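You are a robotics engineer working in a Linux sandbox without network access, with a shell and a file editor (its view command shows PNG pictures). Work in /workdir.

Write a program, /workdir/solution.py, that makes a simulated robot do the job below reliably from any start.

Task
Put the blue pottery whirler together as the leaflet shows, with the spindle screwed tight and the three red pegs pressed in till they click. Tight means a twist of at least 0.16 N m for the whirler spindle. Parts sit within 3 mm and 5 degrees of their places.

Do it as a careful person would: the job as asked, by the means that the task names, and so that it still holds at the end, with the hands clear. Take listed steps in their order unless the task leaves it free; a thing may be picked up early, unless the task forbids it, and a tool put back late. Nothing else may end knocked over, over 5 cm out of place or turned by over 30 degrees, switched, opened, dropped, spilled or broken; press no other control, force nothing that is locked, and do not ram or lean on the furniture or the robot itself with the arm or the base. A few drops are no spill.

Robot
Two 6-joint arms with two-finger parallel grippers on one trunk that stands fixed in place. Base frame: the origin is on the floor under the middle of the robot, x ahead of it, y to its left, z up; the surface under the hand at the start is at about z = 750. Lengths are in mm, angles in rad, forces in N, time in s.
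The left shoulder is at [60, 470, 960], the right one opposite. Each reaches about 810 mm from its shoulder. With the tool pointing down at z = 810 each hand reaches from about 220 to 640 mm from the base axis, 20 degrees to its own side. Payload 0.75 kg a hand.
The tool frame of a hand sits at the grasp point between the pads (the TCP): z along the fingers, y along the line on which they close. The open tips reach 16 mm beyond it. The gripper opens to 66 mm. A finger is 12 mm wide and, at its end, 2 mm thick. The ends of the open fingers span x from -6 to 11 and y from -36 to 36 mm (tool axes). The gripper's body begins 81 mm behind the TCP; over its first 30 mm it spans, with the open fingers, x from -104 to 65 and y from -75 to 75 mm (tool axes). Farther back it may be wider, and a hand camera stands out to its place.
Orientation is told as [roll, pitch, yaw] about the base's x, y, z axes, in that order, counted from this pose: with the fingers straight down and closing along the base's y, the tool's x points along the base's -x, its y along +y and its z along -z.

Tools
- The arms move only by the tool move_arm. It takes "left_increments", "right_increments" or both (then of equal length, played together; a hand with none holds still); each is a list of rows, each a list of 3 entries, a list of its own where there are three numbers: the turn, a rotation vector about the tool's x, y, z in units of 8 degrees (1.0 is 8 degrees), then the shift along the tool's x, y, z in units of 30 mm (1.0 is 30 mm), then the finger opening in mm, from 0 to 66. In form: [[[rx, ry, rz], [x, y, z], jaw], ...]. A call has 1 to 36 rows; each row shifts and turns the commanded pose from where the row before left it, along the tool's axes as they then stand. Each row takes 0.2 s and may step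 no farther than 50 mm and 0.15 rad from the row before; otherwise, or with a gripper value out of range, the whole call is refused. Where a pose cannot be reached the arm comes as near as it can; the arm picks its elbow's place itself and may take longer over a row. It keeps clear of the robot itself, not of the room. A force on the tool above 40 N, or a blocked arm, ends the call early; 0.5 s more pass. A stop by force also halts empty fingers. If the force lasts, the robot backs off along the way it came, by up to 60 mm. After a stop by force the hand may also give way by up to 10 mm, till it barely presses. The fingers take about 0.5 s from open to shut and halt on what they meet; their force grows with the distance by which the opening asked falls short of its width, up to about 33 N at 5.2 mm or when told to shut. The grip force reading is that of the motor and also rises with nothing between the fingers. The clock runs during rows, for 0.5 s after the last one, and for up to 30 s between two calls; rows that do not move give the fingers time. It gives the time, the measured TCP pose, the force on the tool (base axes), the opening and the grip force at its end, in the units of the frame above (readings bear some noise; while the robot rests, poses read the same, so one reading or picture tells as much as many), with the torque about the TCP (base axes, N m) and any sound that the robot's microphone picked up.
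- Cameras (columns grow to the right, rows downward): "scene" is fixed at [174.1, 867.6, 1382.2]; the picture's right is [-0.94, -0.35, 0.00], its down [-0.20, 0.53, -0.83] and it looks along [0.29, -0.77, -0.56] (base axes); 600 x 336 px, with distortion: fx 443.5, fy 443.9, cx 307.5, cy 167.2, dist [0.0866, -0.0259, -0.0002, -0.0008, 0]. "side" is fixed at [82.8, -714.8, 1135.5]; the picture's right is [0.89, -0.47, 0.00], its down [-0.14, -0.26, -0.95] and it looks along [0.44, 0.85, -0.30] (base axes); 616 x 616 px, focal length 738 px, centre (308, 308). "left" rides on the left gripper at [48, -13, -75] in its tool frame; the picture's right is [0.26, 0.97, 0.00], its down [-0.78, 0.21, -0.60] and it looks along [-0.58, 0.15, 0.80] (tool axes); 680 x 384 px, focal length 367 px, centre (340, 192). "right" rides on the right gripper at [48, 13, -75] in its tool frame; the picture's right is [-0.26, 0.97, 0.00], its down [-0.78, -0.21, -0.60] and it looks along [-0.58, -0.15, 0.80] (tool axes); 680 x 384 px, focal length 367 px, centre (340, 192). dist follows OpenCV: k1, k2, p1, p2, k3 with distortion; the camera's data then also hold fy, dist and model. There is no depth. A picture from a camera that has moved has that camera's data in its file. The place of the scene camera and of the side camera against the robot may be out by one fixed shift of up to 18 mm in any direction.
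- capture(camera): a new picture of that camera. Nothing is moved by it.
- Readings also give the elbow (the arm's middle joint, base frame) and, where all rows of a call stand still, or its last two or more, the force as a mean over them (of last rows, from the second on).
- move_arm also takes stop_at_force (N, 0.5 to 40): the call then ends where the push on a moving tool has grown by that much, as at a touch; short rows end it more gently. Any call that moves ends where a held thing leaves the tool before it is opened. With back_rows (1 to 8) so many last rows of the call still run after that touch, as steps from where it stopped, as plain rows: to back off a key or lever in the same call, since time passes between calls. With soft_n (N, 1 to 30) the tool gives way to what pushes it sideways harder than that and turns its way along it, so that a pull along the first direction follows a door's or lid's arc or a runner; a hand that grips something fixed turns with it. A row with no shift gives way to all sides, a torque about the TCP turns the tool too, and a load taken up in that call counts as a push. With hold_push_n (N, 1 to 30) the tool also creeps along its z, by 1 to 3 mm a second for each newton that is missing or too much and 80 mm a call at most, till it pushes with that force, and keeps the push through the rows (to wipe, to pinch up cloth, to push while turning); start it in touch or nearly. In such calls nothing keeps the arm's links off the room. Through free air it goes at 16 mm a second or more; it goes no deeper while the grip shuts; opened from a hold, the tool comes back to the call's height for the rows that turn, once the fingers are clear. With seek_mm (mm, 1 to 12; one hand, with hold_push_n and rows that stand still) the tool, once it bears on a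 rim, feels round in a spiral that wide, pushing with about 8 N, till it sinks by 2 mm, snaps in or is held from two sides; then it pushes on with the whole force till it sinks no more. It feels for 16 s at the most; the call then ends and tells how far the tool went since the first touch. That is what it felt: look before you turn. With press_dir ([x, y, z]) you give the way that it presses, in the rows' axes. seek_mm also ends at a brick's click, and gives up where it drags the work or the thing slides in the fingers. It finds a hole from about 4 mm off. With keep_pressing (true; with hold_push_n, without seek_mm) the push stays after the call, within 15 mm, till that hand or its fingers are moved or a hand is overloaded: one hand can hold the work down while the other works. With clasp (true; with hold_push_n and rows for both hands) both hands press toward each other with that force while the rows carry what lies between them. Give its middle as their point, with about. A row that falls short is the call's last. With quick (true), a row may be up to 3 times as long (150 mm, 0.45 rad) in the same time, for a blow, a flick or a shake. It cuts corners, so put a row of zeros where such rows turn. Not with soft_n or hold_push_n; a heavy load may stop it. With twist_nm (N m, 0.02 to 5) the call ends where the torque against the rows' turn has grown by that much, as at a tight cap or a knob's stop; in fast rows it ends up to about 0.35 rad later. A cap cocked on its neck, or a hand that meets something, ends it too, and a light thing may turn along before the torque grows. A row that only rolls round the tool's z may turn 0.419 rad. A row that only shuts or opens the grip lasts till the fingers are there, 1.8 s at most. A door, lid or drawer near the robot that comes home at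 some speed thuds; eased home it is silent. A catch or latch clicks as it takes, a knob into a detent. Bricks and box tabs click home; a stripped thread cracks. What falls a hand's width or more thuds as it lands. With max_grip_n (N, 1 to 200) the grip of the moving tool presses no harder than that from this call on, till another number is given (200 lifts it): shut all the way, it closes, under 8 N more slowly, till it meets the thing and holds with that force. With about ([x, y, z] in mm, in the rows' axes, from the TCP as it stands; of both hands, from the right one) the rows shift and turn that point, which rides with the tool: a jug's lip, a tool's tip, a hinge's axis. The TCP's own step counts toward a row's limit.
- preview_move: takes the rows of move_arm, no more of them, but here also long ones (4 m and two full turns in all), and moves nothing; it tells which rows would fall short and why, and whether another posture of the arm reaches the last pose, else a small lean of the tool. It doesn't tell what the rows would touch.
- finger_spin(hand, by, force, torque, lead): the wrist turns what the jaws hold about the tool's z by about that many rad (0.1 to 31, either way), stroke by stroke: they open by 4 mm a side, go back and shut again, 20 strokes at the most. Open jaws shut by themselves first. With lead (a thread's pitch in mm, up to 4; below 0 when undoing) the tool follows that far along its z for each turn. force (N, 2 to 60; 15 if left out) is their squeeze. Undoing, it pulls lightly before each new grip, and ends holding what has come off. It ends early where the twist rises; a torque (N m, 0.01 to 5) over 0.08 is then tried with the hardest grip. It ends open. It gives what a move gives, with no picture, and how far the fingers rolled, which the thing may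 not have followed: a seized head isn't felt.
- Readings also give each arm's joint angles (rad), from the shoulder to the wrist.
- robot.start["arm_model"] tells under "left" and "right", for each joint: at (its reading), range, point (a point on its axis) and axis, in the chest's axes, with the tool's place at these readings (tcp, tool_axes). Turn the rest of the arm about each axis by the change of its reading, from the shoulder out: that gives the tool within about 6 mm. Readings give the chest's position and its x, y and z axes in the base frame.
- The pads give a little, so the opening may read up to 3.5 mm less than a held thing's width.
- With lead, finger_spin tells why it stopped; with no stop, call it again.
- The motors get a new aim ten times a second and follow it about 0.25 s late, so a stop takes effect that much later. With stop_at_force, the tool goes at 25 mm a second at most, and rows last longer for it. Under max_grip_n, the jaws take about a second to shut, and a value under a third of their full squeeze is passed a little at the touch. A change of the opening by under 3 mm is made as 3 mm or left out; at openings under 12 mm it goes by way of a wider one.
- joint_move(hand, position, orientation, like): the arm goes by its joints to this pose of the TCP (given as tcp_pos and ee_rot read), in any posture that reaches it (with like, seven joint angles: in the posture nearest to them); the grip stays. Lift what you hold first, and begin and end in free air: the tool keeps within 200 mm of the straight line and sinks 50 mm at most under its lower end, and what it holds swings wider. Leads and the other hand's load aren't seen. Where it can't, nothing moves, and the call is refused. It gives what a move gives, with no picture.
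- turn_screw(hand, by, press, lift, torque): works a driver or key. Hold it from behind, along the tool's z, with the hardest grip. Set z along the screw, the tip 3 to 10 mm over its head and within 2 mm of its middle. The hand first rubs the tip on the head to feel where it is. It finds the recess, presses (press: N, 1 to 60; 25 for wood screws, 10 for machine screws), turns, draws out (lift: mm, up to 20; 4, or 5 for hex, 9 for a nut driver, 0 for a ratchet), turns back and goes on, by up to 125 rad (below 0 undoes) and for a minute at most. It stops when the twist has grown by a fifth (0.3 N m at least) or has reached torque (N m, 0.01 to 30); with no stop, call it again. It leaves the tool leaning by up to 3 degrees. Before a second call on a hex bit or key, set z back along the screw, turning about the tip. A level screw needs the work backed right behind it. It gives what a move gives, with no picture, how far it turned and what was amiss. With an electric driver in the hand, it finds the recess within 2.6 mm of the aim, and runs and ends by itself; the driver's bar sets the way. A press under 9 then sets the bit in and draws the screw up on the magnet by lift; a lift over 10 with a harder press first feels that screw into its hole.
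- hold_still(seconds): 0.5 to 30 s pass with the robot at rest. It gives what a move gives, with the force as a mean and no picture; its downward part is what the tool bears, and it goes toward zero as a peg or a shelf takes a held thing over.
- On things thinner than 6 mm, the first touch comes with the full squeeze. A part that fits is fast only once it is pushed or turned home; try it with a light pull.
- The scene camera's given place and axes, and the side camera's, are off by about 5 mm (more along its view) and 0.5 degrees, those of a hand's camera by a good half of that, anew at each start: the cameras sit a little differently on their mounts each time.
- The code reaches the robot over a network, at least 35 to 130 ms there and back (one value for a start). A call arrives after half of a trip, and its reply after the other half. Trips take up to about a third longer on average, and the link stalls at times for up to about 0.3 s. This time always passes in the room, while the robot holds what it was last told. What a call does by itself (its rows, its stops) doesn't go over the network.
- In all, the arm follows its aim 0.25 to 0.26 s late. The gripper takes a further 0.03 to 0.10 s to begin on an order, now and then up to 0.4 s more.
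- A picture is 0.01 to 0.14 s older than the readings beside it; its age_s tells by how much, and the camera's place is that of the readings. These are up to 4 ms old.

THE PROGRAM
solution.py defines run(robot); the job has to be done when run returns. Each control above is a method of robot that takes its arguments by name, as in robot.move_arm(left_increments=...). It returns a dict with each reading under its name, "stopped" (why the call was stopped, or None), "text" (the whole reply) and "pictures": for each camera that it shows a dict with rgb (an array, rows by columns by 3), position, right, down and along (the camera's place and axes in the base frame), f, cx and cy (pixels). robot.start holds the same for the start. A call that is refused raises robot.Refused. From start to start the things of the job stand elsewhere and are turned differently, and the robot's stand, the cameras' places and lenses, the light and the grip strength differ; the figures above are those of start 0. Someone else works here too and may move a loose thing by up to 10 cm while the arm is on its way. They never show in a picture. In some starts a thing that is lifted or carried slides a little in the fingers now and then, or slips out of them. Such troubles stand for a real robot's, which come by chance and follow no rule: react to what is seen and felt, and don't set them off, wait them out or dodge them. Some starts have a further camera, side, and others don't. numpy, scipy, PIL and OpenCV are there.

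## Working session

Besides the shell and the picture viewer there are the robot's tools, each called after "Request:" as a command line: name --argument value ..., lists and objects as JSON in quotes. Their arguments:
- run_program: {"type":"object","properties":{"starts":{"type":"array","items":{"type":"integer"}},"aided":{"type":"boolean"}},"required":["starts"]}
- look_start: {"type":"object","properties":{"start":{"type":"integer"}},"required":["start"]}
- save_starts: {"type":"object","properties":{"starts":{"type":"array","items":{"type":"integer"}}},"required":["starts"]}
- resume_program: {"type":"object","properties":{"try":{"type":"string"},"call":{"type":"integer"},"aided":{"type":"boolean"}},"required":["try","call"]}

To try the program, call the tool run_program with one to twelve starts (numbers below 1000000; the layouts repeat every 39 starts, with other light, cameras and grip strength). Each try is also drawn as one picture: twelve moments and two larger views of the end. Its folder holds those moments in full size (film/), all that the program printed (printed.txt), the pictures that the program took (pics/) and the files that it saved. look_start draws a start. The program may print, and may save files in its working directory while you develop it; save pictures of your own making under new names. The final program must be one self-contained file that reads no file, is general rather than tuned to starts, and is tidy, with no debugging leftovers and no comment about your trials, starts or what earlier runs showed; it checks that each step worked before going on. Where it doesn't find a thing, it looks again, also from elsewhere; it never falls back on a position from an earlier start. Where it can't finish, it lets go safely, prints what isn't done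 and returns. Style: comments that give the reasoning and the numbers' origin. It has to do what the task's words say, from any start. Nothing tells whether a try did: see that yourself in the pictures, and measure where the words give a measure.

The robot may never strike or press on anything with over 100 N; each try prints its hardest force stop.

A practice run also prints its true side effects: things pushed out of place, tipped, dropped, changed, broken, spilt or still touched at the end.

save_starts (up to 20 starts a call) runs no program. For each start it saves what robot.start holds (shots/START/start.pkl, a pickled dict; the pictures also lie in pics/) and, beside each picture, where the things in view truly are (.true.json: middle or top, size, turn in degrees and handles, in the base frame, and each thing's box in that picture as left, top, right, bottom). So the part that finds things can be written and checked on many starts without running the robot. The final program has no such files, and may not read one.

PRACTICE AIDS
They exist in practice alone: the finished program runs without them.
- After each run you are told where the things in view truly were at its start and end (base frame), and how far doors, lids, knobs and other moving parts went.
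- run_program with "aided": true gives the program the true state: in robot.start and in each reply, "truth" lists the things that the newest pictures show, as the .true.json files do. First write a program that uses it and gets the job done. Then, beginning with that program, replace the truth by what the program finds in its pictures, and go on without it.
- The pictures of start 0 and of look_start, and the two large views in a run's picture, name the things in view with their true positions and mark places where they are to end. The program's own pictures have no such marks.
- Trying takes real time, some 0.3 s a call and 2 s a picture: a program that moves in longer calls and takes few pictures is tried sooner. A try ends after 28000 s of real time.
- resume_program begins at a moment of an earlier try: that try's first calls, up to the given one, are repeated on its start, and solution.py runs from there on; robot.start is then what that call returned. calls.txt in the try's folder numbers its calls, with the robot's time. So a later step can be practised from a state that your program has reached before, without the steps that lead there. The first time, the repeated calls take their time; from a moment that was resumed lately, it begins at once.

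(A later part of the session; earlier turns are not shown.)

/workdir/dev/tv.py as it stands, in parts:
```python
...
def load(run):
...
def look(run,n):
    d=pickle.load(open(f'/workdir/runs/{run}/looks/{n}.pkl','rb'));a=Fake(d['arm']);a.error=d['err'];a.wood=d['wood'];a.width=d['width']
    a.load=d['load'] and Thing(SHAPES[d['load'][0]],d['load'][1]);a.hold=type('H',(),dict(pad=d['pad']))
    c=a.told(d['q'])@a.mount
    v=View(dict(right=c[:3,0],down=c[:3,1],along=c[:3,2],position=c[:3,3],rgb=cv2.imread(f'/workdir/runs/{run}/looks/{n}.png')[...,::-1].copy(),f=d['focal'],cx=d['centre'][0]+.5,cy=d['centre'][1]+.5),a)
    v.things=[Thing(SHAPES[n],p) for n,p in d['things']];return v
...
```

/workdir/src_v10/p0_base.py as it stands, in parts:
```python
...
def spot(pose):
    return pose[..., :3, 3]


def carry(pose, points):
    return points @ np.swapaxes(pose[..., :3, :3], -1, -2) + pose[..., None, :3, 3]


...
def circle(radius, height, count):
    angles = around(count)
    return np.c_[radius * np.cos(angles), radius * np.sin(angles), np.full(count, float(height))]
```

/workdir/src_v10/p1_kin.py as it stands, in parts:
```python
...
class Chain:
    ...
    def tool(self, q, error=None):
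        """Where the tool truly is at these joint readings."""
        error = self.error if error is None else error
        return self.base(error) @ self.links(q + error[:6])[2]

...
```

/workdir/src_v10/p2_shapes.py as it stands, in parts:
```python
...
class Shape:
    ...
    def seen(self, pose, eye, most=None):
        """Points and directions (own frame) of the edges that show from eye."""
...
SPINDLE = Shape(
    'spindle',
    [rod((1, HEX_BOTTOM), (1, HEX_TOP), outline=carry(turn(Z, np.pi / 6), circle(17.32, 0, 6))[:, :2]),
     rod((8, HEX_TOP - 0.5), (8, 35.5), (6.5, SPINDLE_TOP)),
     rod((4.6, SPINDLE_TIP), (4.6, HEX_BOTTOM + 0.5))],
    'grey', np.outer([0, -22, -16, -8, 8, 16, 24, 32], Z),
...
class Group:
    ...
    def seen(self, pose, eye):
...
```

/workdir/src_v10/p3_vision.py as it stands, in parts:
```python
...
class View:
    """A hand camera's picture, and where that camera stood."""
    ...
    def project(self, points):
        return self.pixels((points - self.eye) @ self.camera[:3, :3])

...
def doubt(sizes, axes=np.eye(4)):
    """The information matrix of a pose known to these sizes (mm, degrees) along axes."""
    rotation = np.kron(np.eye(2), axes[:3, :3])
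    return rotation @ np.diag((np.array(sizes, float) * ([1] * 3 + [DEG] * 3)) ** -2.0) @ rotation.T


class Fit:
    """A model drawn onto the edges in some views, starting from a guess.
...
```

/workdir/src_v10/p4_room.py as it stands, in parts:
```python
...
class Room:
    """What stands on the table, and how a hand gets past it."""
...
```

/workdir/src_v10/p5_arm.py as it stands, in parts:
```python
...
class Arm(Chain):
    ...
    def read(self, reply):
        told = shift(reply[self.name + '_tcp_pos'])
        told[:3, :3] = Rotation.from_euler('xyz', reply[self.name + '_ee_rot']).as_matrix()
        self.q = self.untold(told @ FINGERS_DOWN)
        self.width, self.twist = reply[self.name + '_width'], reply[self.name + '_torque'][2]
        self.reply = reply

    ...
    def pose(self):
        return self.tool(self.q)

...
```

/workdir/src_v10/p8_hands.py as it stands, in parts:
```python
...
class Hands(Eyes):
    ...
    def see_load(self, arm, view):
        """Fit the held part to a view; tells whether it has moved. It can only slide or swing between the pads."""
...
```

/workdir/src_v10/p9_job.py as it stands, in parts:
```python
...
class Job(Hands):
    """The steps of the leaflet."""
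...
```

```bash
cd /workdir && cat src/p3_*.py
```

```text
# -------------------------------------------------------------------- vision

GLARE = 248  # Pixels this bright have lost their colour.


class View:
    """A hand camera's picture, and where that camera stood."""

    def __init__(self, picture, arm):
        self.arm, self.width, self.load = arm, arm.width, copy.copy(arm.load)
        told = frame(np.c_[picture['right'], picture['down'], picture['along']], picture['position'])
        self.q = arm.untold(told @ inv(arm.mount))
        self.rgb = picture['rgb']
        self.focal, self.centre = picture['f'], np.array([picture['cx'], picture['cy']]) - 0.5
        self.size = np.array(self.rgb.shape[1::-1])
        self.place()

    def place(self):
        """Take up the arm's present calibration, and blank out the fingers."""
        self.camera, self.tool = self.arm.camera(self.q), self.arm.tool(self.q)
        self.eye = spot(self.camera)
        self.free, self.maps = self.between_fingers(self.arm, self.width), {}
        self.heeded = np.ones_like(self.free)  # Where edges count.

    def between_fingers(self, arm, width=OPEN, load=None):
        """The pixels that an arm's fingers, and what they hold, leave free in its camera."""
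        mask, tool = np.ones(self.rgb.shape[:2], np.uint8), self.camera @ inv(arm.lens())
        for corners in (*both_fingers(WEDGE, width), *both_fingers(LUMP, width)):
            self.blank(mask, carry(tool, corners))
        for bit in load.shape.bits if load else []:
            self.blank(mask, carry(tool @ load.pose, bit))
        return mask

    def blank(self, mask, points, margin=3):
        points = points[(points - self.eye) @ self.camera[:3, 2] > 5]
        if len(points):
            outline = cv2.convexHull(np.int32(np.clip(self.project(points), -5000, 5000).round()))
            cv2.fillConvexPoly(mask, outline, 0)
            cv2.polylines(mask, [outline], True, 0, 2 * margin + 1)

    def beside(self, things, load=True):
        """The free pixels that none of these things covers, nor the load."""
        mask = self.between_fingers(self.arm, self.width, self.load if load else None)
        for thing in things:
            for bit in thing.shape.bits:
                self.blank(mask, carry(thing.pose, bit))
        return mask

    def past(self, things, load=True):
        """This view, for what shows beside these things and the load."""
        view = copy.copy(self)
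        view.free, view.maps = self.beside(things, load), {}
        return view

    def only(self, colour):
        """This view without the edges that lie away from a colour."""
        view = copy.copy(self)
        view.heeded, view.maps = cv2.dilate(np.uint8(self.colour(colour) > 0.5), np.ones((5, 5))), {}
        return view

    def pixels(self, local):
        return local[..., :2] / np.maximum(local[..., 2:], 1) * self.focal + self.centre

    def project(self, points):
        return self.pixels((points - self.eye) @ self.camera[:3, :3])

    def look_up(self, image, pixels, outside=0):
        u, v = np.moveaxis(np.clip(pixels + 0.5, 2, self.size - 3).astype(int), -1, 0)
        return np.where((u > 2) & (v > 2) & (u < self.size[0] - 3) & (v < self.size[1] - 3), image[v, u], outside)

    def shows(self, points):
        return self.look_up(self.free, self.project(points)) > 0

    def tints(self):
        """Per pixel, log(red / blue) and log(red / green): these ignore brightness."""
        red, green, blue = np.log(cv2.blur(self.rgb, (3, 3)).astype(np.float32) + 8).transpose(2, 0, 1)
        return red - blue, red - green

    def wood(self):
        """Tints from the middle of the work area, most of which is bare table."""
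        points = grid(np.arange(280, 620, 8), np.arange(-220, 340, 8), [TABLE])
        pixels = self.project(points[self.shows(points)])
        pixels = pixels[self.look_up(self.rgb[..., 0], pixels) < GLARE]
        return np.array([self.look_up(tint, pixels) for tint in self.tints()])

    def colour(self, name):
        """How well each pixel has a colour (0 to 1), judged against the table's wood."""
        if name not in self.maps:
            warmth, redness = (tint - wood for tint, wood in zip(self.tints(), self.arm.wood))
            margin = {'blue': -0.6 - warmth, 'red': redness - 0.4,
                      'grey': np.minimum(-0.15 - warmth, warmth + 1.0),
                      'warm': np.minimum(warmth + 0.15, 0.4 - redness)}[name]  # Wood and brass.
            fits = np.clip(0.5 + margin * 6, 0, 1)
            if name in ('grey', 'warm'):  # In glare, wood and metal look alike.
                fits[self.rgb[..., :2].min(2) >= GLARE] = 0.55
            self.maps[name] = np.where(self.free, fits, 0.3).astype(np.float32)
        return self.maps[name]

    def red_overlap(self, pose):
        """The pixels in which a peg's red body and the red round about it coincide, and those in either."""
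        body, pin = PEG.bits
        masks = np.ones((3,) + self.free.shape, np.uint8)
        for mask, points in zip(masks, (body, pin, (body - body.mean(0)) * 2.2 + body.mean(0))):
            self.blank(mask, carry(pose, points), 0)
        body, pin, near = (masks == 0) & (self.free > 0)
        if carry(inv(pose), self.eye[None])[0, 2] < PEG_SHOULDER:  # The pin stands in front.
            body &= ~pin
        red = near & (self.colour('red') > 0.5)
        return (body & red).sum(), (body | red).sum()

    def stark(self):
        """The picture with departures from the wood's colour stressed, and shadows on it subdued."""
        if 'stark' not in self.maps:
            warmth, redness = self.arm.wood
            wood = unit(np.exp([0, -redness, -warmth]))
            self.maps['stark'] = self.rgb @ np.float32(2 * np.eye(3) - 1.3 * np.outer(wood, wood))
        return self.maps['stark']

    def edge_maps(self, slack):
        """For eight directions, how clear an edge runs that way within slack pixels."""
        if 0 not in self.maps:
            smooth = cv2.GaussianBlur(self.stark(), (0, 0), 0.8)
            dx, dy = cv2.Sobel(smooth, -1, 1, 0, scale=1 / 8), cv2.Sobel(smooth, -1, 0, 1, scale=1 / 8)
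            xx, xy, yy = (dx * dx).sum(2), (dx * dy).sum(2), (dy * dy).sum(2)
            across = [s * s * xx - 2 * s * c * xy + c * c * yy for c, s, _ in np.float32(circle(1, 0, 16)[:8])]
            # Wood grain and noise stay under 3 grey levels a pixel; 15 is a sure edge.
            strength = np.clip((np.sqrt(xx + yy) - 3) / 12, 0, 1) * self.free * self.heeded
            self.maps[0] = np.uint8([255 * strength * np.clip(a / (xx + yy + 1), 0, 1) ** 4 for a in across])
        if slack not in self.maps:
            wide, narrow = (cv2.getStructuringElement(cv2.MORPH_ELLIPSE, (2 * r + 1,) * 2) for r in (slack, slack // 2))
            maps = np.array([cv2.dilate(m, wide) // 2 + cv2.dilate(m, narrow) // 2 for m in self.maps[0]])
            maps[:, self.free == 0] = maps[:, [0, -1]] = maps[:, :, [0, -1]] = 70  # Unseen: neither for nor against.
            self.maps[slack] = maps
        return self.maps[slack]

    def rate(self, shape, poses, offsets, slack):
        """Scores (0 to 1) for each pose at each offset; edges may be slack mm off."""
        middle = offsets.mean(0)
        pixels = self.focal * slack / norm(spot(poses[0]) + middle - self.eye)
        maps = self.edge_maps(int(np.clip(round(pixels), 1, 12)))
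        axes = self.camera[:3, :3]
        moves = np.float32(offsets @ axes)[:, None]

        def indices(points):
            local = np.float32((points - self.eye) @ axes) + moves
            scale = self.focal / np.maximum(local[..., 2], 1)
            return [np.clip(local[..., k] * scale + np.float32(self.centre[k] + 0.5), 0, self.size[k] - 1).astype(int)
                    for k in (1, 0)]

        scores = []
        for pose in poses:
            points, along = shape.seen(pose, self.eye - middle, 90)
            points, along = carry(pose, points), along @ pose[:3, :3].T
            du, dv = (self.project(points + middle + along) - self.project(points + middle)).T
            ways = np.round(np.arctan2(dv, du) * 8 / np.pi).astype(int) % 8
            score = maps[(ways, *indices(points))].mean(1) / 255
            if shape.colour:
                score = 0.7 * score + 0.3 * self.colour(shape.colour)[tuple(indices(carry(pose, shape.marks)))].mean(1)
            scores.append(score)
        return np.array(scores)

    def edges(self, points, along, reach):
        """Look reach pixels to both sides of model edges for the picture's edge.

        Gives the normals in the picture, how far along them the edge lies, its
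        contrast, and whether the place can be seen at all.
        """
        pixels = self.project(points)
        tangents = unit(self.project(points + 0.2 * along) - pixels)
        normals = np.c_[-tangents[:, 1], tangents[:, 0]]
        steps = spread(reach + 1.5, 0.5)
        where = (pixels[:, None, None] + steps[:, None, None] * normals[:, None, None]
                 + spread(1.5, 1.5)[:, None] * tangents[:, None, None])
        samples = cv2.remap(self.stark(), np.float32(where.reshape(len(points), -1, 2)), None, cv2.INTER_LINEAR,
                            borderMode=cv2.BORDER_REPLICATE)
        profile = samples.reshape(where.shape[:3] + (3,)).mean(2)
        slope = norm(profile[:, 4:] - profile[:, :-4], axis=2)
        before, here, after, steps = slope[:, :-2], slope[:, 1:-1], slope[:, 2:], steps[3:-3]
        peaks = here * (here >= before) * (here > after) * self.look_up(self.heeded, where[:, 3:-3, 1])
        best = np.arange(len(points)), (peaks * np.exp(-0.8 * (steps / reach) ** 2)).argmax(1)
        bend = np.minimum(before[best] - 2 * here[best] + after[best], -1e-6)
        offsets = steps[best[1]] + np.clip(0.25 * (before[best] - after[best]) / bend, -0.5, 0.5)
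        clear = self.look_up(self.free, pixels) * self.look_up(self.free, pixels + offsets[:, None] * normals)
        return normals, offsets, peaks[best] * clear, clear > 0


def doubt(sizes, axes=np.eye(4)):
    """The information matrix of a pose known to these sizes (mm, degrees) along axes."""
    rotation = np.kron(np.eye(2), axes[:3, :3])
    return rotation @ np.diag((np.array(sizes, float) * ([1] * 3 + [DEG] * 3)) ** -2.0) @ rotation.T


class Fit:
    """A model drawn onto the edges in some views, starting from a guess.

    match is the share of its visible edges that the pictures confirm, visible the
    share that is in view, tint how well the colour agrees, and knowledge the
    information that the edges gave.
    """

    def __init__(self, shape, guess, views, prior, slack=3.0):
        self.shape, self.pose = shape, guess
        widest = np.clip(slack * views[-1].focal / norm(spot(guess) - views[-1].eye), 3, 14)
        for reach in np.r_[np.geomspace(widest, 2, 5), 1.5]:
            rows, offsets, contrast, clear = (np.concatenate(column) for column in
                                              zip(*[self.compare(view, reach) for view in views]))
            step, drift = np.zeros(6), between(guess, self.pose)
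            for _ in range(6):
                # Faint edges count less, and far ones are likely something else's.
                weights = np.clip((contrast - 7) / 14, 0, 1) / (1 + ((offsets - rows @ step) * 4 / reach) ** 2)
                self.knowledge = rows.T @ (rows * weights[:, None])
                step = np.linalg.solve(self.knowledge + prior, rows.T @ (weights * offsets) - prior @ drift)
            self.pose = nudge(self.pose, step)
        self.visible = clear.mean()
        self.match = ((contrast > 10) & (np.abs(offsets - rows @ step) < 1)).sum() / (clear.sum() + 3)
        self.tint = 1.0
        if shape is PEG:
            both, either = np.sum([view.red_overlap(self.pose) for view in views], 0)
            self.tint = both / (either + 5)
        elif shape.colour:
            marks = carry(self.pose, shape.marks)
            tints = [view.look_up(view.colour(shape.colour), view.project(marks))[view.shows(marks)] for view in views]
            self.tint = (np.concatenate(tints).sum() + 0.25) / (sum(map(len, tints)) + 0.5)

    @property
    def worth(self):
        """What tells rival fits apart; only a peg's colour is clear enough for that."""
        return self.match + self.tint * (self.shape is PEG)

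    def compare(self, view, reach):
        points, along = self.shape.seen(self.pose, view.eye)
        points = carry(self.pose, points)
        normals, offsets, contrast, clear = view.edges(points, along @ self.pose[:3, :3].T, reach)
        # How each point's picture moves along its normal as the model shifts and turns.
        local = (points - view.eye) @ view.camera[:3, :3]
        inward = -(normals * local[:, :2]).sum(1) / local[:, 2]
        pull = np.c_[normals, inward] * view.focal / local[:, 2:] @ view.camera[:3, :3].T
        return np.c_[pull, np.cross(points - spot(self.pose), pull)], offsets, contrast, clear


def best_poses(views, shape, poses, offsets, slack, count=3):
    """The best-rated poses that lie clearly apart, as (score, pose)."""
    scores = np.mean([view.rate(shape, poses, offsets, slack) for view in views], 0)
    found = []
    for _ in range(min(count, len(offsets))):
        which, where = np.unravel_index(scores.argmax(), scores.shape)
        found.append((scores[which, where], shift(offsets[where]) @ poses[which]))
        scores[np.ix_(norm(poses[:, :3, :3] - poses[which, :3, :3], axis=(1, 2)) < 0.6,
                      norm(offsets - offsets[where], axis=1) < 4 * slack)] = 0
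    return found


def showing_best(views, masks, points, count):
    """The views that show these points best: most of them, and from near."""
    worth = np.array([view.look_up(mask, view.project(points)).mean() ** 2 / norm(view.eye - points.mean(0))
                      for view, mask in zip(views, masks)])
    return [views[k] for k in np.argsort(-worth)[:count] if worth[k] > 0.25 * worth.max()]


def scan(views, masks, shape, places, step, fallen=False):
    """Guesses (score, pose) for a part from the pixels in masks.

    It rests on one of places, or if it has fallen, it lies aslant with its middle there.
    """
    poses = shape.slants() if fallen else shape.poses(shape.headings)
    middles, pin = places + carry(poses[0], shape.middle[None]), len(shape.headings) > 1
    # The part's colour must show there from most sides; that spares most of the search.
    shown, votes = np.zeros((2, len(views), len(places)))
    for k, (view, mask) in enumerate(zip(views, masks)):
        shown[k] = view.look_up(mask, view.project(middles)) * (norm(middles - view.eye, axis=1) < 560)
        there = shown[k] > 0
        if pin:
            tint, marks = cv2.dilate(view.colour(shape.colour), np.ones((5, 5))), middles[there, None]
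        else:
            tint, marks = view.colour(shape.colour), places[there, None] + carry(poses[0], shape.marks[::2])
        votes[k, there] = view.look_up(tint, view.project(marks), 0.4).mean(1)
    keep = votes.sum(0) > 0.57 * shown.sum(0) + 0.02
    if pin:  # So must edges, close by.
        busy = [view.look_up(cv2.blur(view.edge_maps(0).max(0), (25, 25)), view.project(middles)) for view in views]
        keep &= ((np.array(busy) - 25.0) * shown).sum(0) > 0
    places, shown = places[keep], shown[:, keep]
    # Wood shows round a part on the table, but not round things on the floor.
    round_about = places[:, None] + circle(min(shape.radius, 85) + 8, 0, 8)
    wood = [view.look_up(view.colour('warm'), view.project(round_about), 0.3).mean(1) for view in views]
    keep = fallen | (((np.array(wood) - 0.42) * shown).sum(0) > 0)
    # Which edges show depends on the direction of sight, so the search goes by tiles.
    places, found = places[keep], []
    tiles = np.unique(places // [70, 70, 40 if fallen else 5], axis=0, return_inverse=True)[1].ravel()
    for tile in np.unique(tiles):
        own = places[tiles == tile]
        best = showing_best(views, masks, np.resize(own, shape.skin.shape) + carry(poses[0], shape.skin), 2)
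        found += best_poses(best, shape, poses, own, 0.7 * step, 2) if best else []
    return sorted(found, key=lambda guess: -guess[0])
```

```bash
cd /workdir && sed -n 1,150p src/p6_*.py; ls dev; cat runs/067_start425/pics/079_right.json
```

```text
# ------------------------------------------- looking: calibration and search

WORK_AREA = 220, 300  # The parts are laid out up to this far in x and y from a point just right of the foot.


def area(step, *heights):
    """Places all over the stretch that the hands can reach, on the table or this high over it."""
    return grid(np.arange(200, 760, step), np.arange(-400, 580, step), TABLE + np.array(heights or [0]))


def ray(pixel):
    """A pixel's direction in a hand camera's frame."""
    return unit(np.r_[np.array(pixel) - (340, 192), 367.4])


def resting(shape):
    """How well a part's pose is known from the top it rests on, before a fit; the spindle lies at a slant."""
    height, tilt = {PEG: (1.5, 0.7), SPINDLE: (1.5, 5)}.get(shape, (0.7, 0.5))
    return doubt([10, 10, height, tilt, tilt, 15])


class Eyes:
    """Moves the hands about to look: calibrates the arms and finds the parts."""

    def __init__(self, robot):
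        self.robot, self.room = robot, Room(unknown=HEAD_TOP + 10, wall=540.0)
        self.left, self.right = Arm(robot, 'left'), Arm(robot, 'right')
        self.left.other, self.right.other = self.right, self.left
        views = [View(robot.start['pictures'][arm.name], arm) for arm in (self.left, self.right)]
        self.optics = views[0]  # Both cameras are built alike, so any view tells what another would show.
        # A hand whose camera gives a blank picture cannot be calibrated, so it stays out of the work.
        self.views = [view for view in views if view.rgb.std() > 8]
        self.arms = [view.arm for view in self.views]
        self.foot, self.work_area = None, area(10).mean(0)
        self.chance = np.random.default_rng(0)

    def travel(self, arm, goal):
        """Take the arm to a posture; the other one waits out of the way."""
        for mover, target in ((arm.other, PARKED), (arm, goal)):
            if np.abs(mover.q - target).max() > (0.06 if mover is not arm else 0.001):
                if mover.adrift and not mover.load and self.room.clearance(mover, mover.q[None], mover.width)[0] > 15:
                    mover.anchor()
                route = self.room.route(mover, target)
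                if route is None:
                    raise Trouble(f'no free way for the {mover.name} hand')
                mover.go(*route)

    def look(self, arm):
        view = View(self.robot.capture(camera=arm.name)['pictures'][arm.name], arm)
        self.views = self.views[-30:] + [view]
        return view

    def stands(self, arm, target, distances, steepest=90, flattest=40, count=1500):
        """Random postures in which the target shows between the open fingertips."""
        pick = self.chance.uniform
        aim = ray((340, 125))
        cameras = (shift(target) @ turn(Z, pick(-np.pi, np.pi, count))
                   @ turn(Y, (90 - pick(flattest, steepest, count)) * DEG) @ shift(np.outer(pick(*distances, count), Z))
                   @ turn(Z, pick(-np.pi, np.pi, count)) @ FINGERS_DOWN @ turn(np.cross(aim, Z)))
        q = arm.solve(cameras @ inv(arm.lens()))
        return q[arm.leeway(q) > 0.03]

    def go_to_best(self, arm, postures, costs, margin=20.0):
        """Go to the cheapest of the postures that is clear and can be got to; an empty hand opens there."""
        order = np.argsort(costs)[:400]
        for first in range(0, len(order), 40):
            batch = postures[order[first:first + 40]]
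            for goal in batch[self.room.clearance(arm, batch, OPEN, arm.load) > margin][:4]:
                if self.room.route(arm, goal) is not None:
                    self.travel(arm, goal)
                    if arm.jaw != OPEN and not arm.load:
                        arm.grip(OPEN)
                    return True
        return False

    # The fingertips give each camera's place on its hand, and the foot, seen from
    # several sides, gives the joints' zeros: in truth it stays where it is.

    def see_fingers(self, arm, view):
        """The middle of the open fingertips in the camera's frame."""
        view.free[:] = 1
        guess = best_poses([view], OpenFingers, view.tool[None], grid(*[spread(12, 2)] * 3), 1.5, 1)[0][1]
        fit = Fit(OpenFingers, guess, [view], doubt([5, 5, 5, 0.3, 0.3, 0.3]), 2)
        if fit.match < 0.5:
            return None
        arm.error[6:9] += (spot(view.tool) - spot(fit.pose)) @ view.tool[:3, :3]
        return carry(inv(view.camera) @ fit.pose, FINGERTIP * Z[None])[0]

    def see_foot(self, view):
        """The foot's fit in a view whose place may still be centimetres off, or None."""
        loose = doubt([30, 30, 30, 5, 5, 0.1])
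        fits = [Fit(FOOT, pose, [view], loose, 6)
                for height in (-20, -7, 7, 20) for _, pose in scan([view], [view.free], FOOT, area(6, height), 6)[:1]]
        fits = [fit for fit in fits if fit.match > 0.4 and fit.tint > 0.45 and fit.visible > 0.45]
        if not fits:
            return None
        # The dome's outline fits nearly as well at other tilts, so those are tried too.
        best = max(fits, key=lambda fit: fit.match * fit.visible ** 0.3)
        fits = [Fit(FOOT, nudge(best.pose, np.r_[0, 0, 0, tilt]), [view], loose, 4) for tilt in circle(3 * DEG, 0, 4)]
        best = max(fits + [best], key=lambda fit: fit.match)
        return best if best.match > 0.68 else None

    def adjust(self, tips, sightings):
        """Least squares for both arms' errors and the foot's place; gives the covariance and each sighting's misfit."""
        size = len(ERROR_SIZES)
        scales = np.r_[ERROR_SIZES, ERROR_SIZES, 100, 100]
        owners, q, seen, weights = (np.array(column) for column in zip(*sightings))

        def misfits(state):
            values, rows, feet = state * scales, [state[:-2]], seen.copy()
            for arm, error in ((self.left, values[:size]), (self.right, values[size:-2])):
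                if tips.get(arm) is not None:
                    rows.append((carry(arm.lens(error), tips[arm][None])[0] - FINGERTIP * Z) / 0.35)
                if arm in owners:
                    feet[owners == arm] = arm.camera(q[owners == arm], error) @ seen[owners == arm]
            off = np.c_[spot(feet) - np.r_[values[-2:], TABLE], -feet[:, 1, 2], feet[:, 0, 2]]
            return np.concatenate(rows + [(weights @ off[..., None]).ravel()])

        state = np.r_[self.left.error, self.right.error, self.foot.middle[:2]] / scales
        for _ in range(5):
            misfit = misfits(state)
            slopes = np.array([misfits(state + 1e-4 * step) - misfit for step in np.eye(len(state))]).T / 1e-4
            trust = 1 / (1 + (misfit / 4) ** 2)  # A poor sighting must not drag the rest along.
            covariance = inv(slopes.T @ (slopes * trust[:, None]) + 1e-6 * np.eye(len(state)))
            state -= covariance @ slopes.T @ (trust * misfit)
        values = state * scales
        self.left.error, self.right.error = values[:size], values[size:-2]
        self.foot.pose = shift(np.r_[values[-2:], TABLE])
        return covariance * np.outer(scales, scales), norm(misfit[-5 * len(q):].reshape(-1, 5), axis=1)

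    def telling_stands(self, arm, covariance):
        """Postures to see the foot from, and how little each would tell about this arm."""
        size = len(ERROR_SIZES)
        own = np.r_[np.arange(size) + (size if arm is self.right else 0), -2, -1]
        q = self.stands(arm, self.foot.middle, (215, 400), flattest=28, count=5000)[:500]
        seen = inv(arm.camera(q)) @ self.foot.pose
        slopes = [between(self.foot.pose, arm.camera(q, arm.error + 1e-3 * step) @ seen) / 1e-3 / step.sum()
                  for step in np.diag(ERROR_SIZES)]
        slopes = np.stack(slopes + [np.tile(-axis, (len(q), 1)) for axis in np.eye(6)[:2]], 2)
        noise = np.outer(norm(spot(seen), axis=1) / 250, [0.4, 0.4, 0.6, 0.3 * DEG, 0.3 * DEG])
        slopes = slopes[:, :5] / noise[..., None]
        gain = np.linalg.slogdet(np.eye(5) + slopes @ covariance[np.ix_(own, own)] @ slopes.transpose(0, 2, 1))[1]
        return q, 0.15 * np.abs(q - arm.q).max(1) - gain

    def calibrate(self):
        if self.left not in self.arms:
            raise Lost('the camera of the left hand, which has to turn the spindle, shows nothing')
        self.learn_wood()
        tips = {arm: self.see_fingers(arm, view) for arm, view in zip(self.arms, self.views)}
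        for _ in range(3):
aims.py
an1.py
an2.py
an3.py
an4.py
bias.py
carry1.py
carry2.py
cover.py
crops.py
dark.py
dips.sh
dry.py
dry2.py
e1.py
e10.py
e11.py
e12.py
e13.py
e14.py
e15.py
e16.py
e17.py
e18.py
e19.py
e2.py
e20.py
e21.py
e3.py
e30.py
e4.py
e5.py
e6.py
e7.py
e8.py
e9.py
ed.py
fing.py
geo1.py
geo2.py
geo3.py
geo4.py
geo5.py
geo6.py
inhand.py
jt.py
kin.py
last.py
lastlook.py
ld.py
ld2.py
lg.py
mc.py
moved.py
noway.py
offset.py
p7_old.py
pegs.py
plan1.py
plan2.py
plan3.py
plan4.py
reach.py
refind.py
sagfit.py
sfm.py
sfm_004_start0.pkl
sfm_004_start5.pkl
shapes.py
sheet.py
slips.py
stiff.py
stiff2.py
sum.py
surv.py
sv.py
t.sh
top.py
tr.sh
trace.py
tv.py
unused.py
views_004_start0.pkl
views_004_start5.pkl
vis.py
wood1.py
{"position": [446.1, 91.2, 961.9], "right": [0.4859, -0.8402, -0.2408], "down": [-0.873, -0.48, -0.0871], "along": [-0.0424, 0.2525, -0.9666], "f": 367.4, "cx": 340.0, "cy": 192.0, "age_s": 0.028}
```

```bash
cd /workdir && cat dev/ld2.py dev/inhand.py dev/ed.py; cat dev/shapes.py | head -40; ls runs/068_start425/ runs/068_start425/looks | tr '\n' ' '; cat src/p2_*.py | sed -n 1,200p
```

```text
# ld2.py shape : redo all load fits of past runs, compare with trace
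exec(open('/workdir/dev/tv.py').read())
import re
name=sys.argv[1];got=[]
def TRACE(*a): got.append(a)
for run in sys.argv[2:]:
    for l in open(f'/workdir/runs/{run}/trace.txt'):
        if ' gripped ' in l: p=None
        if f' load <{name}' not in l: continue
        n=int(l.split()[0][1:]);v=look(run,n)
        if p is not None: v.arm.load.pose=p
        old=v.arm.load.pose.copy()
        try: Hands.see_load(v.arm,v)
        except Trouble: pass
        _,_,p,f=got[-1]
        m=re.search(r'P\[(.*?)\]z\[(.*?)\].* m([\d.]+)',l);po,zo=(np.array(x.split(),float) for x in m.groups()[:2])
        ang=lambda z:np.arctan2(z[0],-z[2])/DEG
        print(run[4:],n,'old',po[::2].round(1),f'{ang(zo):.0f} m{m.group(3)} | new',spot(p)[::2].round(1),f'{ang(p[:3,2]):.0f} m{f.match:.2f} v{f.visible:.2f}')
exec(open('/workdir/dev/tv.py').read())
import re
for run in sys.argv[2:]:
    for m in re.finditer(r'#(\d+) \S+ \S+ load <'+sys.argv[1]+r'.*?> P\[(.*?)\]z\[(.*?)\].* m(\S+)',open(f'/workdir/runs/{run}/trace.txt').read()):
        v=look(run,int(m[1]));e=Job.__new__(Job);e.room=Room(v.things);got=[];TRACE=lambda *a:got.append(a);p0=v.arm.load.pose.copy()
        try: e.see_load(v.arm,v);t=''
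        except Trouble: t='TROUBLE'
        _,_,p,f=got[0];old=np.array(m[2].split(),float);oz=np.array(m[3].split(),float)
        print(run,m[1],f'old m{m[4]} new m{f.match:.2f} t {f.tint:.2f} v{f.visible:.2f} vs old {norm(spot(p)-old):.1f}mm {np.degrees(norm(p[:3,2]-oz)):.0f}deg  vs prior {norm(spot(p-p0)):.1f}mm {np.degrees(norm((p-p0)[:3,2])):.0f}deg',t)
def sub(f,a,b,n=1):
    f='/workdir/src/'+[x for x in __import__('os').listdir('/workdir/src') if x.startswith(f)][0]
    s=open(f).read(); assert s.count(a)>=1,(f,a); assert n!=1 or s.count(a)==1,(f,a,s.count(a)); open(f,'w').write(s.replace(a,b))
def cut(f,a,b,new):
    f='/workdir/src/'+[x for x in __import__('os').listdir('/workdir/src') if x.startswith(f)][0]
    s=open(f).read();assert s.count(a)==1,(f,a,s.count(a));i=s.index(a);j=s.index(b,i) if b else len(s);open(f,'w').write(s[:i]+new+s[j:])
from vis import *
class Piece:
    def __init__(self, profile, outline=None, at=(0,0), step=3.):
        self.profile=np.array(profile,float); self.at=np.array([at[0],at[1],0.])
        self.round=outline is None
        if self.round:
            n=72 if self.profile[:,0].max()>30 else 32
            a=np.arange(n)*2*np.pi/n; outline=np.c_[np.cos(a),np.sin(a)]*(1+(np.pi/n)**2/2.5)
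        O=np.array(outline,float); side=np.roll(O,-1,0)-O
        self.walls=np.c_[side[:,1],-side[:,0]]; self.walls/=(self.walls*O).sum(1)[:,None]
        d=np.roll(self.profile,-1,0)-self.profile
        self.faces=np.c_[d[:,1],-d[:,0]]/np.linalg.norm(d,axis=1)[:,None]
        V=np.array([np.c_[O*r,np.full(len(O),z)] for r,z in self.profile])+self.at
        N=np.array([np.c_[self.walls*a,np.full(len(O),b)] for a,b in self.faces]); N/=np.linalg.norm(N,axis=2,keepdims=True)
        rows=[]
        for i in range(len(V)):
            for j in range(len(O)):
                for end,other in ((V[i,(j+1)%len(O)],N[i-1,j]),(V[(i+1)%len(V),j],N[i,j-1])):
                    t=end-V[i,j];length=np.linalg.norm(t)
                    if length<0.3 or N[i,j]@other>0.99999 or np.hypot(*((end+V[i,j])/2-self.at)[:2])<0.1: continue
                    k=max(1,int(length/step+0.4321))
                    rows+=[(V[i,j]+t*(m+.5)/k,t/length,N[i,j],other) for m in range(k)]
        self.edges=np.array(rows)
    def depth(self,P):
        P=P-self.at
        r=np.hypot(P[...,0],P[...,1]) if self.round else (P[...,:2]@self.walls.T).max(-1)
        d=np.stack([r,P[...,2]],-1)@self.faces.T-(self.faces*self.profile).sum(1)
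        if not self.round: d=d*np.where(np.abs(self.faces[:,0])>.5,1/np.linalg.norm(self.walls,axis=1).max(),1)
        on_axis=(self.profile[:,0]==0)&(np.roll(self.profile[:,0],-1)==0)
        return d[...,~on_axis].max(-1)
class Shape:
    def __init__(self,*pieces,crease=60):
        self.pieces=pieces
        E=[]
        for p in pieces:
            keep=np.ones(len(p.edges),bool)
            for o in pieces:
                if o is not p: keep&=o.depth(p.edges[:,0])>0.05
            E.append(p.edges[keep])
        self.edges=np.vstack(E)
runs/068_start425/: calls.txt film film.png log.pkl looks pics printed.txt solution.py state_149.pkl state_182.pkl state_214.pkl state_250.pkl state_348.pkl state_377.pkl state_404.pkl state_436.pkl state_44.pkl trace.txt  runs/068_start425/looks: 100.pkl 100.png 107.pkl 107.png 11.pkl 11.png 121.pkl 121.png 13.pkl 13.png 133.pkl 133.png 149.pkl 149.png 15.pkl 15.png 153.pkl 153.png 155.pkl 155.png 165.pkl 165.png 169.pkl 169.png 17.pkl 17.png 182.pkl 182.png 184.pkl 184.png 186.pkl 186.png 19.pkl 19.png 197.pkl 197.png 200.pkl 200.png 211.pkl 211.png 214.pkl 214.png 216.pkl 216.png 218.pkl 218.png 22.pkl 22.png 231.pkl 231.png 235.pkl 235.png 24.pkl 24.png 250.pkl 250.png 252.pkl 252.png 26.pkl 26.png 271.pkl 271.png 28.pkl 28.png 293.pkl 293.png 30.pkl 30.png 318.pkl 318.png 32.pkl 32.png 320.pkl 320.png 327.pkl 327.png 330.pkl 330.png 34.pkl 34.png 348.pkl 348.png 350.pkl 350.png 352.pkl 352.png 36.pkl 36.png 360.pkl 360.png 364.pkl 364.png 377.pkl 377.png 379.pkl 379.png 381.pkl 381.png 387.pkl 387.png 39.pkl 39.png 391.pkl 391.png 404.pkl 404.png 406.pkl 406.png 408.pkl 408.png 416.pkl 416.png 42.pkl 42.png 421.pkl 421.png 436.pkl 436.png 44.pkl 44.png 47.pkl 47.png 49.pkl 49.png 5.pkl 5.png 61.pkl 61.png 65.pkl 65.png 7.pkl 7.png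 77.pkl 77.png 88.pkl 88.png 9.pkl 9.png 95.pkl 95.png # -------------------------------------------------------------- part models

class Piece:
    """A convex (radius, height) profile, turned about z or swept along an outline."""

    def __init__(self, profile, outline=None, at=(0, 0), step=3.0):
        self.profile = np.array(profile, float)
        self.at = np.r_[at, 0.0]
        self.round = outline is None
        if self.round:
            count = 72 if self.profile[:, 0].max() > 30 else 32
            # Slightly enlarged, so that the polygon's sides straddle the circle.
            outline = circle(1 + (np.pi / count) ** 2 / 2.5, 0, count)[:, :2]
        outline = np.array(outline, float)
        sides = np.roll(outline, -1, 0) - outline
        self.walls = unit(np.c_[sides[:, 1], -sides[:, 0]])
        self.widths = (self.walls * outline).sum(1)
        runs = np.roll(self.profile, -1, 0) - self.profile
        faces = unit(np.c_[runs[:, 1], -runs[:, 0]])
        real = self.profile[:, 0] + np.roll(self.profile[:, 0], -1) > 0  # The axis is no face.
        self.faces, self.levels = faces[real], (faces * self.profile).sum(1)[real]
        corners = np.array([np.c_[outline * r, np.full(len(outline), z)] for r, z in self.profile])
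        normals = unit(np.array([np.c_[self.walls * a, np.full(len(outline), b)] for a, b in faces]))
        edges = []  # Point, direction, and the normals of the two faces that meet there.
        for i, j in np.ndindex(corners.shape[:2]):
            start = corners[i, j]
            for end, other in ((corners[i, (j + 1) % len(outline)], normals[i - 1, j]),
                               (corners[(i + 1) % len(corners), j], normals[i, j - 1])):
                length = norm(end - start)
                if length > 0.3 and normals[i, j] @ other < 0.99999 and norm((start + end)[:2]) > 0.2:
                    count = max(1, int(length / step + 0.43))
                    edges += [(self.at + start + (end - start) * (k + 0.5) / count,
                               (end - start) / length, normals[i, j], other) for k in range(count)]
        self.edges = np.array(edges)
        # Convex bits that together make up the piece: one for each side, if it has a bore.
        sectors = np.concatenate([corners, np.roll(corners, 1, 1)]).swapaxes(0, 1) + self.at
        self.bits = sectors if self.profile[:, 0].min() > 0 else sectors.reshape(1, -1, 3)

    def distance(self, points):
        """At most the distance to the surface; below 0 inside."""
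        points = points - self.at
        if self.round:
            radius = np.hypot(points[..., 0], points[..., 1])
        else:
            radius = (points[..., :2] @ self.walls.T - self.widths).max(-1) + 1
        return (np.stack([radius, points[..., 2]], -1) @ self.faces.T - self.levels).max(-1)


def rod(*profile, **options):
    """A piece without a bore, from the outer points of its profile."""
    return Piece([(0, profile[0][1]), *profile, (0, profile[-1][1])], **options)


def block(half_x, half_y, bottom, top, angle=0.0, **options):
    corners = np.array([[1, -1], [1, 1], [-1, 1], [-1, -1]]) * [half_x, half_y]
    return rod((1, bottom), (1, top), outline=corners @ turn(Z, angle)[:2, :2].T, **options)


def drawn_circle(radius, height, at=(0, 0)):
    """Edges for a circle that shows on a top face, such as the dark of a hole."""
    count = int(np.clip(3 * radius, 12, 48))
    points, up = circle(radius, height, count), np.tile(Z, (count, 1))
    return np.stack([points + np.r_[at, 0], unit(np.cross(up, points)), up, -up], 1)


PROBES = np.geomspace(1, 70, 10)[:, None]  # Where along a line of sight a part may hide its own edge.


class Shape:
    """A part's model: its edges for the cameras, its body for keeping clear.

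    marks are points on it that show its colour. rests lists how it can lie on
    a flat top (the pose over the touched point, for heading 0); headings is how
    many different headings the search tries.
    """

    def __init__(self, name, pieces, colour=None, marks=(), drawn=(), rests=(np.eye(4),), headings=(0.0,)):
        self.name, self.pieces, self.colour = name, pieces, colour
        self.marks, self.rests, self.headings = np.array(marks, float), np.array(rests), np.array(headings)
        edges = list(drawn)
        for piece in pieces:
            bare = np.ones(len(piece.edges), bool)
            for other in pieces:
                if other is not piece:
                    bare &= other.distance(piece.edges[:, 0]) > 0.05
            edges.append(piece.edges[bare])
        self.edges = np.vstack(edges)
        # Creases of under 60 degrees are too faint to count on, except as outlines.
        self.sharp = (self.edges[:, 2] * self.edges[:, 3]).sum(1) < 0.52
        self.planes = (self.edges[:, 2:] * self.edges[:, :1]).sum(2)
        self.low, self.high = self.edges[:, 0].min(0), self.edges[:, 0].max(0)
        self.middle = (self.low + self.high) / 2
        self.radius = norm(self.edges[:, 0] - self.middle, axis=1).max()
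        self.skin = self.edges[scattered(len(self.edges), 120), 0]
        self.bits = [bit for piece in pieces for bit in piece.bits]

    def distance(self, points):
        return np.min([piece.distance(points) for piece in self.pieces], 0)

    def poses(self, headings):
        return (turn(Z, headings)[:, None] @ self.rests).reshape(-1, 4, 4)

    def slants(self):
        """Poses about its middle in which it may lie when it has fallen on something."""
        if len(self.headings) > 1:
            turns = (turn(Z, self.headings)[:, None] @ turn(Y, (90 + spread(60, 15)) * DEG)).reshape(-1, 4, 4)
            turns = np.r_[turns, turn(Y, [0, np.pi])]
        else:
            turns = turn(np.concatenate([circle(14 * k * DEG, 0, max(1, 5 * k)) for k in range(4)]))
        return turns @ shift(-self.middle)

    def seen(self, pose, eye, most=None):
        """Points and directions (own frame) of the edges that show from eye."""
        points, along = self.edges[:, 0], self.edges[:, 1]
        eye = carry(inv(pose), eye[None])[0]
        a, b = (self.edges[:, 2:] @ eye > self.planes).T
        shows = np.flatnonzero((a != b) | (a & self.sharp))
        if most:
            shows = shows[scattered(len(shows), most)]
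        probes = points[shows, None] + unit(eye - points[shows])[:, None] * PROBES
        shows = shows[(self.distance(probes) > -0.15).all(1)]
        return points[shows], along[shows]


def lying(height, rise=0.0):
    """A pin-like part on its side, its top end toward +x and raised by the angle rise."""
    return shift(Z * height) @ turn(Y, np.pi / 2 - rise)


# The parts' dimensions were measured in close pictures of them. Foot, head, rings
# and board have their origin in the middle of their underside; spindle and peg
# have it half way along, with z toward the end that is up in the whirler.
FOOT_TOP, FOOT_BOSS = 42.0, 24.0
SPINDLE_TIP, HEX_BOTTOM, HEX_TOP, SPINDLE_TOP = -37.0, -28.0, -12.0, 37.0
PEG_TIP, PEG_SHOULDER, PEG_TOP = -21.0, -10.2, 21.0
HEAD_TOP, HUB = 40.0, 21.0
BOSSES = circle(56, HEAD_TOP, 3)
BOARD_TOP, POST_TOP = 18.0, 26.0
POSTS = np.array([[x, -30, POST_TOP] for x in (-90, -15, 60)], float)

FOOT = Shape(
    'foot',
    [rod((68, 0), (68, 13.3), (61, 19.7), (50, 23.6), (36, 26.4), (24, 28.3)),
     Piece([(6.7, 27), (FOOT_BOSS, 27), (FOOT_BOSS, 39.5), (21.8, FOOT_TOP), (6.7, FOOT_TOP)])],
    'blue', np.r_[circle(58, 21, 10), circle(36, 27, 6)], [drawn_circle(5.24, 39.5)])
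# The spindle lies on its hexagon. Its shaft rests on the same top (8 degrees
# down), or on the board's edge (12 degrees up), where it may have rolled onto a corner.
SPINDLE = Shape(
    'spindle',
    [rod((1, HEX_BOTTOM), (1, HEX_TOP), outline=carry(turn(Z, np.pi / 6), circle(17.32, 0, 6))[:, :2]),
     rod((8, HEX_TOP - 0.5), (8, 35.5), (6.5, SPINDLE_TOP)),
     rod((4.6, SPINDLE_TIP), (4.6, HEX_BOTTOM + 0.5))],
    'grey', np.outer([0, -22, -16, -8, 8, 16, 24, 32], Z),
    rests=[lying(13.3, -8 * DEG), lying(21, 12 * DEG), lying(22.5, 12 * DEG) @ turn(Z, 30 * DEG)], headings=around(36))
PEG = Shape(
    'peg',
    [rod((8, PEG_SHOULDER), (8, 18.3), (5.3, PEG_TOP)), rod((3, PEG_TIP), (4, -20), (4, PEG_SHOULDER + 0.5))],
    'red', np.outer([3, -7, -2, 8, 13, 18], Z), rests=[lying(8)], headings=around(24))
END_FOR_END = shift((PEG_SHOULDER + PEG_TOP) * Z) @ turn(X, np.pi)  # Leaves a peg's red body where it is.
WASHER = Shape(
    'washer', [Piece([(8.5, 1), (9.5, 0), (18.4, 0), (19, 0.6), (19, 6.4), (18.4, 7), (9.5, 7), (8.5, 6)])],
    'grey', circle(16, 7, 10))
# The ball ring's cage is 5.3 thick; its balls stand out to 8.
BALL_RING = Shape(
    'ball ring', [Piece([(8.5, 1.35), (18.4, 1.35), (19, 1.95), (19, 6.05), (18.4, 6.65), (8.5, 6.65)])],
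    'warm', circle(17.5, 6.65, 10))
THICKNESS = {WASHER: 7.0, BALL_RING: 8.0}
# The head's round pieces are searched for first, because they need no heading.
RIM = Shape('rim', [Piece([(66, 26), (80, 26), (80, HEAD_TOP), (66, HEAD_TOP)]), rod((HUB, 0), (HUB, HEAD_TOP))],
            'grey', np.r_[[HEAD_TOP * Z], circle(14, HEAD_TOP, 3), circle(70, HEAD_TOP, 12)])
HEAD = Shape(
    'head',
    RIM.pieces
    + [block(23.5, 3.65, 30, HEAD_TOP, angle, at=middle[:2], step=5)
       for angle, middle in zip(around(3), -circle(43, 0, 3))]
    + [block(14, 3.65, 30, HEAD_TOP, angle, at=middle[:2], step=5)
       for angle, middle in zip(around(3), circle(33.5, 0, 3))]
    + [Piece([(4.8, 26), (11, 26), (11, HEAD_TOP), (4.8, HEAD_TOP)], at=boss[:2]) for boss in BOSSES],
    'grey', RIM.marks, headings=around(90)[:30])
BOARD = Shape(
    'board', [block(125, 60, 0, BOARD_TOP, step=8)]
    + [rod((14, BOARD_TOP), (14, POST_TOP), (6, POST_TOP + 5), at=post[:2], step=30) for post in POSTS],
    drawn=[drawn_circle(r, BOARD_TOP, (x, 30)) for x, r in ((-90, 4.6), (-30, 4.6), (30, 4.6), (95, 5.3))],
    headings=around(120))
# The leaflet is 420 wide and 306 tall, and leans back by 30 degrees from its lower edge.
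LEANING = shift(5 * Z) @ turn(Y, 30 * DEG)
SHEET = Shape('sheet', [block(1, 210, 0, 306, step=14)], 'grey', grid([-1], spread(200, 50), [12, 150]),
              rests=[LEANING], headings=spread(21, 3) * DEG)
LEAFLET = Shape('leaflet', [block(70, 210, 0, 306, at=(69, 0), step=14)])  # With the stand behind it.

# A finger as its outline in the hand's camera gives it: corners as x, distance out
# from the jaw's face, z. It is a wedge whose middle lies 2.6 off the tool's axis,
# with a round lump at its root.
PAD_X, FINGERTIP, OPEN = 2.6, 16.0, 66.0
WEDGE = np.array([[PAD_X + side * x, out, z] for side in (-1, 1) for x, out, z in
                  ((5.1, 0, FINGERTIP), (5.1, 2.8, FINGERTIP), (28.5, 6.8, -62), (22, 34.3, -62))])
LUMP = np.array([[x, out, z] for out in (8, 34) for x, z in ((0, -48), (24, -45), (32, -53), (34, -66), (0, -66))])


def both_fingers(points, width):
```

```bash
cd /workdir && cat dev/tv.py; cat > dev/r425.py <<'EOF'
exec(open('/workdir/dev/tv.py').read())
import json,sys
from PIL import Image
v0=look('068_start425',61);arm=v0.arm;p0=arm.load.pose.copy()
e=Job.__new__(Job);e.room=Room(v0.things)
got=[]
def TRACE(*a): got.append(a)
ims=[]
for n in ['074','079','095','102','104','110','121']:
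    pic=json.load(open(f'/workdir/runs/067_start425/pics/{n}_right.json'));pic['rgb']=np.array(Image.open(f'/workdir/runs/067_start425/pics/{n}_right.png').convert('RGB'))
    v=View(pic,arm)
    if n in ('095','104','121') and 0: continue
    try: m=e.see_load(arm,v)
    except Trouble as t: m=t
    _,_,p,f=got[-1]
    print(n,m,spot(p).round(1),p[:3,2].round(2),f'm{f.match:.2f} v{f.visible:.2f}', 'H', round(Fit(SPINDLE,v.tool@p0,[v],doubt([0.02]*6),1.5).match,2))
    im=v.rgb.copy();pts,_=SPINDLE.seen(f.pose,v.eye)
    im=cv2.resize(im[60:220,260:420],None,fx=3,fy=3,interpolation=cv2.INTER_CUBIC)
    for u in (v.project(carry(f.pose,pts))-[260,60]+.5)*3: cv2.circle(im,tuple(np.int32(u)),1,(255,0,0),-1)
    ims.append(im)
ims.append(ims[0]*0)
Image.fromarray(np.vstack([np.hstack(ims[:4]),np.hstack(ims[4:])])).save('/workdir/v.png')
EOF
OMP_NUM_THREADS=1 python3 dev/r425.py
```

```text
# offline helpers: load library, posed views of run 004
import glob,pickle,time,json,sys
exec(''.join(open(f).read() for f in sorted(glob.glob('/workdir/src/p?_*.py'))))
np.set_printoptions(precision=2,suppress=True,linewidth=220)
class Fake(Chain):
    width=66.;load=None
    def __init__(s,n): Chain.__init__(s,n);s.name=n
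def draw(view,items,scale=1):
    im=view.rgb[...,::-1].copy();im[view.free==0]=im[view.free==0]//2+[60,0,0]
    im=cv2.resize(im,None,fx=scale,fy=scale,interpolation=cv2.INTER_CUBIC)
    for shape,pose,txt in items:
        uv=(view.project(carry(pose,shape.seen(pose,view.eye)[0]))+.5)*scale-.5
        for u in np.clip(uv,-99,9999): cv2.circle(im,(int(u[0]*4),int(u[1]*4)),2,(0,255,0),-1,cv2.LINE_AA,2)
        c=np.clip(uv.mean(0),-99,9999);cv2.putText(im,txt,(int(c[0])-20,int(c[1])-15),0,0.45,(255,0,255),1)
    return im
def sheet(ims,cols,out='/tmp/a.png',scale=1):
    ims=list(ims)
    while len(ims)%cols: ims.append(ims[0]*0)
    cv2.imwrite(out,cv2.resize(np.vstack([np.hstack(ims[i:i+cols]) for i in range(0,len(ims),cols)]),None,fx=scale,fy=scale,interpolation=cv2.INTER_AREA))
def run_pics(run,hands=('left','right')):
    out=[]
    for f in sorted(glob.glob(f'/workdir/runs/{run}/pics/*.json')):
        h=f[:-5].split('_')[-1]
        if h in hands:
            p=json.load(open(f));p=p.get('camera',p) if 'position' not in p else p
            p={k:np.array(v) if isinstance(v,list) else v for k,v in p.items()};p['rgb']=cv2.imread(f[:-4]+'png')[...,::-1].copy();p['file']=f
            out.append((h,p))
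    return out
def load(run):
    d=pickle.load(open(f'/workdir/runs/{run}/views.pkl','rb'));A={}
    for n,err,w in zip(('left','right'),d['err'],d['wood']): A[n]=Fake(n);A[n].error=err;A[n].wood=w
    V=[]
    for n,q,width,png in d['views']:
        a=A[n];a.width=width;c=a.told(q)@a.mount
        V.append(View(dict(right=c[:3,0],down=c[:3,1],along=c[:3,2],position=c[:3,3],rgb=cv2.imdecode(png,1),f=367.4,cx=340,cy=192),a))
    for a in A.values(): a.wood=np.median(np.hstack([v.wood() for v in V if v.arm is a]),1)
    return A,V,d['foot']
def truth(run):
    i=int(run.split('start')[1])%39;T={}
    for f in glob.glob(f'/workdir/shots/{i}/pics/*.true.json'):
        for x in json.load(open(f))['things']: T[(x['name'],tuple(x['centre']))]=x
    return list(T.values())
RUNS=['008_start0','009_start7','009_start13','009_start24','009_start27']
SHAPES={s.name:s for s in (FOOT,SPINDLE,PEG,WASHER,BALL_RING,HEAD,BOARD,LEAFLET,RIM,SHEET)}
def look(run,n):
    d=pickle.load(open(f'/workdir/runs/{run}/looks/{n}.pkl','rb'));a=Fake(d['arm']);a.error=d['err'];a.wood=d['wood'];a.width=d['width']
    a.load=d['load'] and Thing(SHAPES[d['load'][0]],d['load'][1]);a.hold=type('H',(),dict(pad=d['pad']))
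    c=a.told(d['q'])@a.mount
    v=View(dict(right=c[:3,0],down=c[:3,1],along=c[:3,2],position=c[:3,3],rgb=cv2.imread(f'/workdir/runs/{run}/looks/{n}.png')[...,::-1].copy(),f=d['focal'],cx=d['centre'][0]+.5,cy=d['centre'][1]+.5),a)
    v.things=[Thing(SHAPES[n],p) for n,p in d['things']];return v
def state(path):
    class U(pickle.Unpickler):
        def persistent_load(s,p): return SHAPES[p[1]] if p[0]=='shape' else None if p[0]=='robot' else globals()[p[1]]
    return U(open(path,'rb')).load()
TRACE=lambda *a:0
074 False [-14.2  -0.1  29.5] [ 0.68  0.   -0.73] m0.82 v0.39 H 0.59
079 False [-14.2  -0.1  29.5] [ 0.68  0.   -0.73] m0.73 v0.39 H 0.48
095 True [-15.   -0.1  32.9] [ 0.64  0.   -0.77] m0.67 v0.40 H 0.2
102 True [-12.5  -0.1  30. ] [ 0.63  0.01 -0.78] m0.79 v0.38 H 0.25
104 False [-12.5  -0.1  30. ] [ 0.63  0.01 -0.78] m0.74 v0.38 H 0.3
110 False [-12.5  -0.1  30. ] [ 0.63  0.01 -0.78] m0.74 v0.38 H 0.27
121 True [-7.1 -0.6 37.9] [ 0.42  0.01 -0.91] m0.66 v0.52 H 0.07
```

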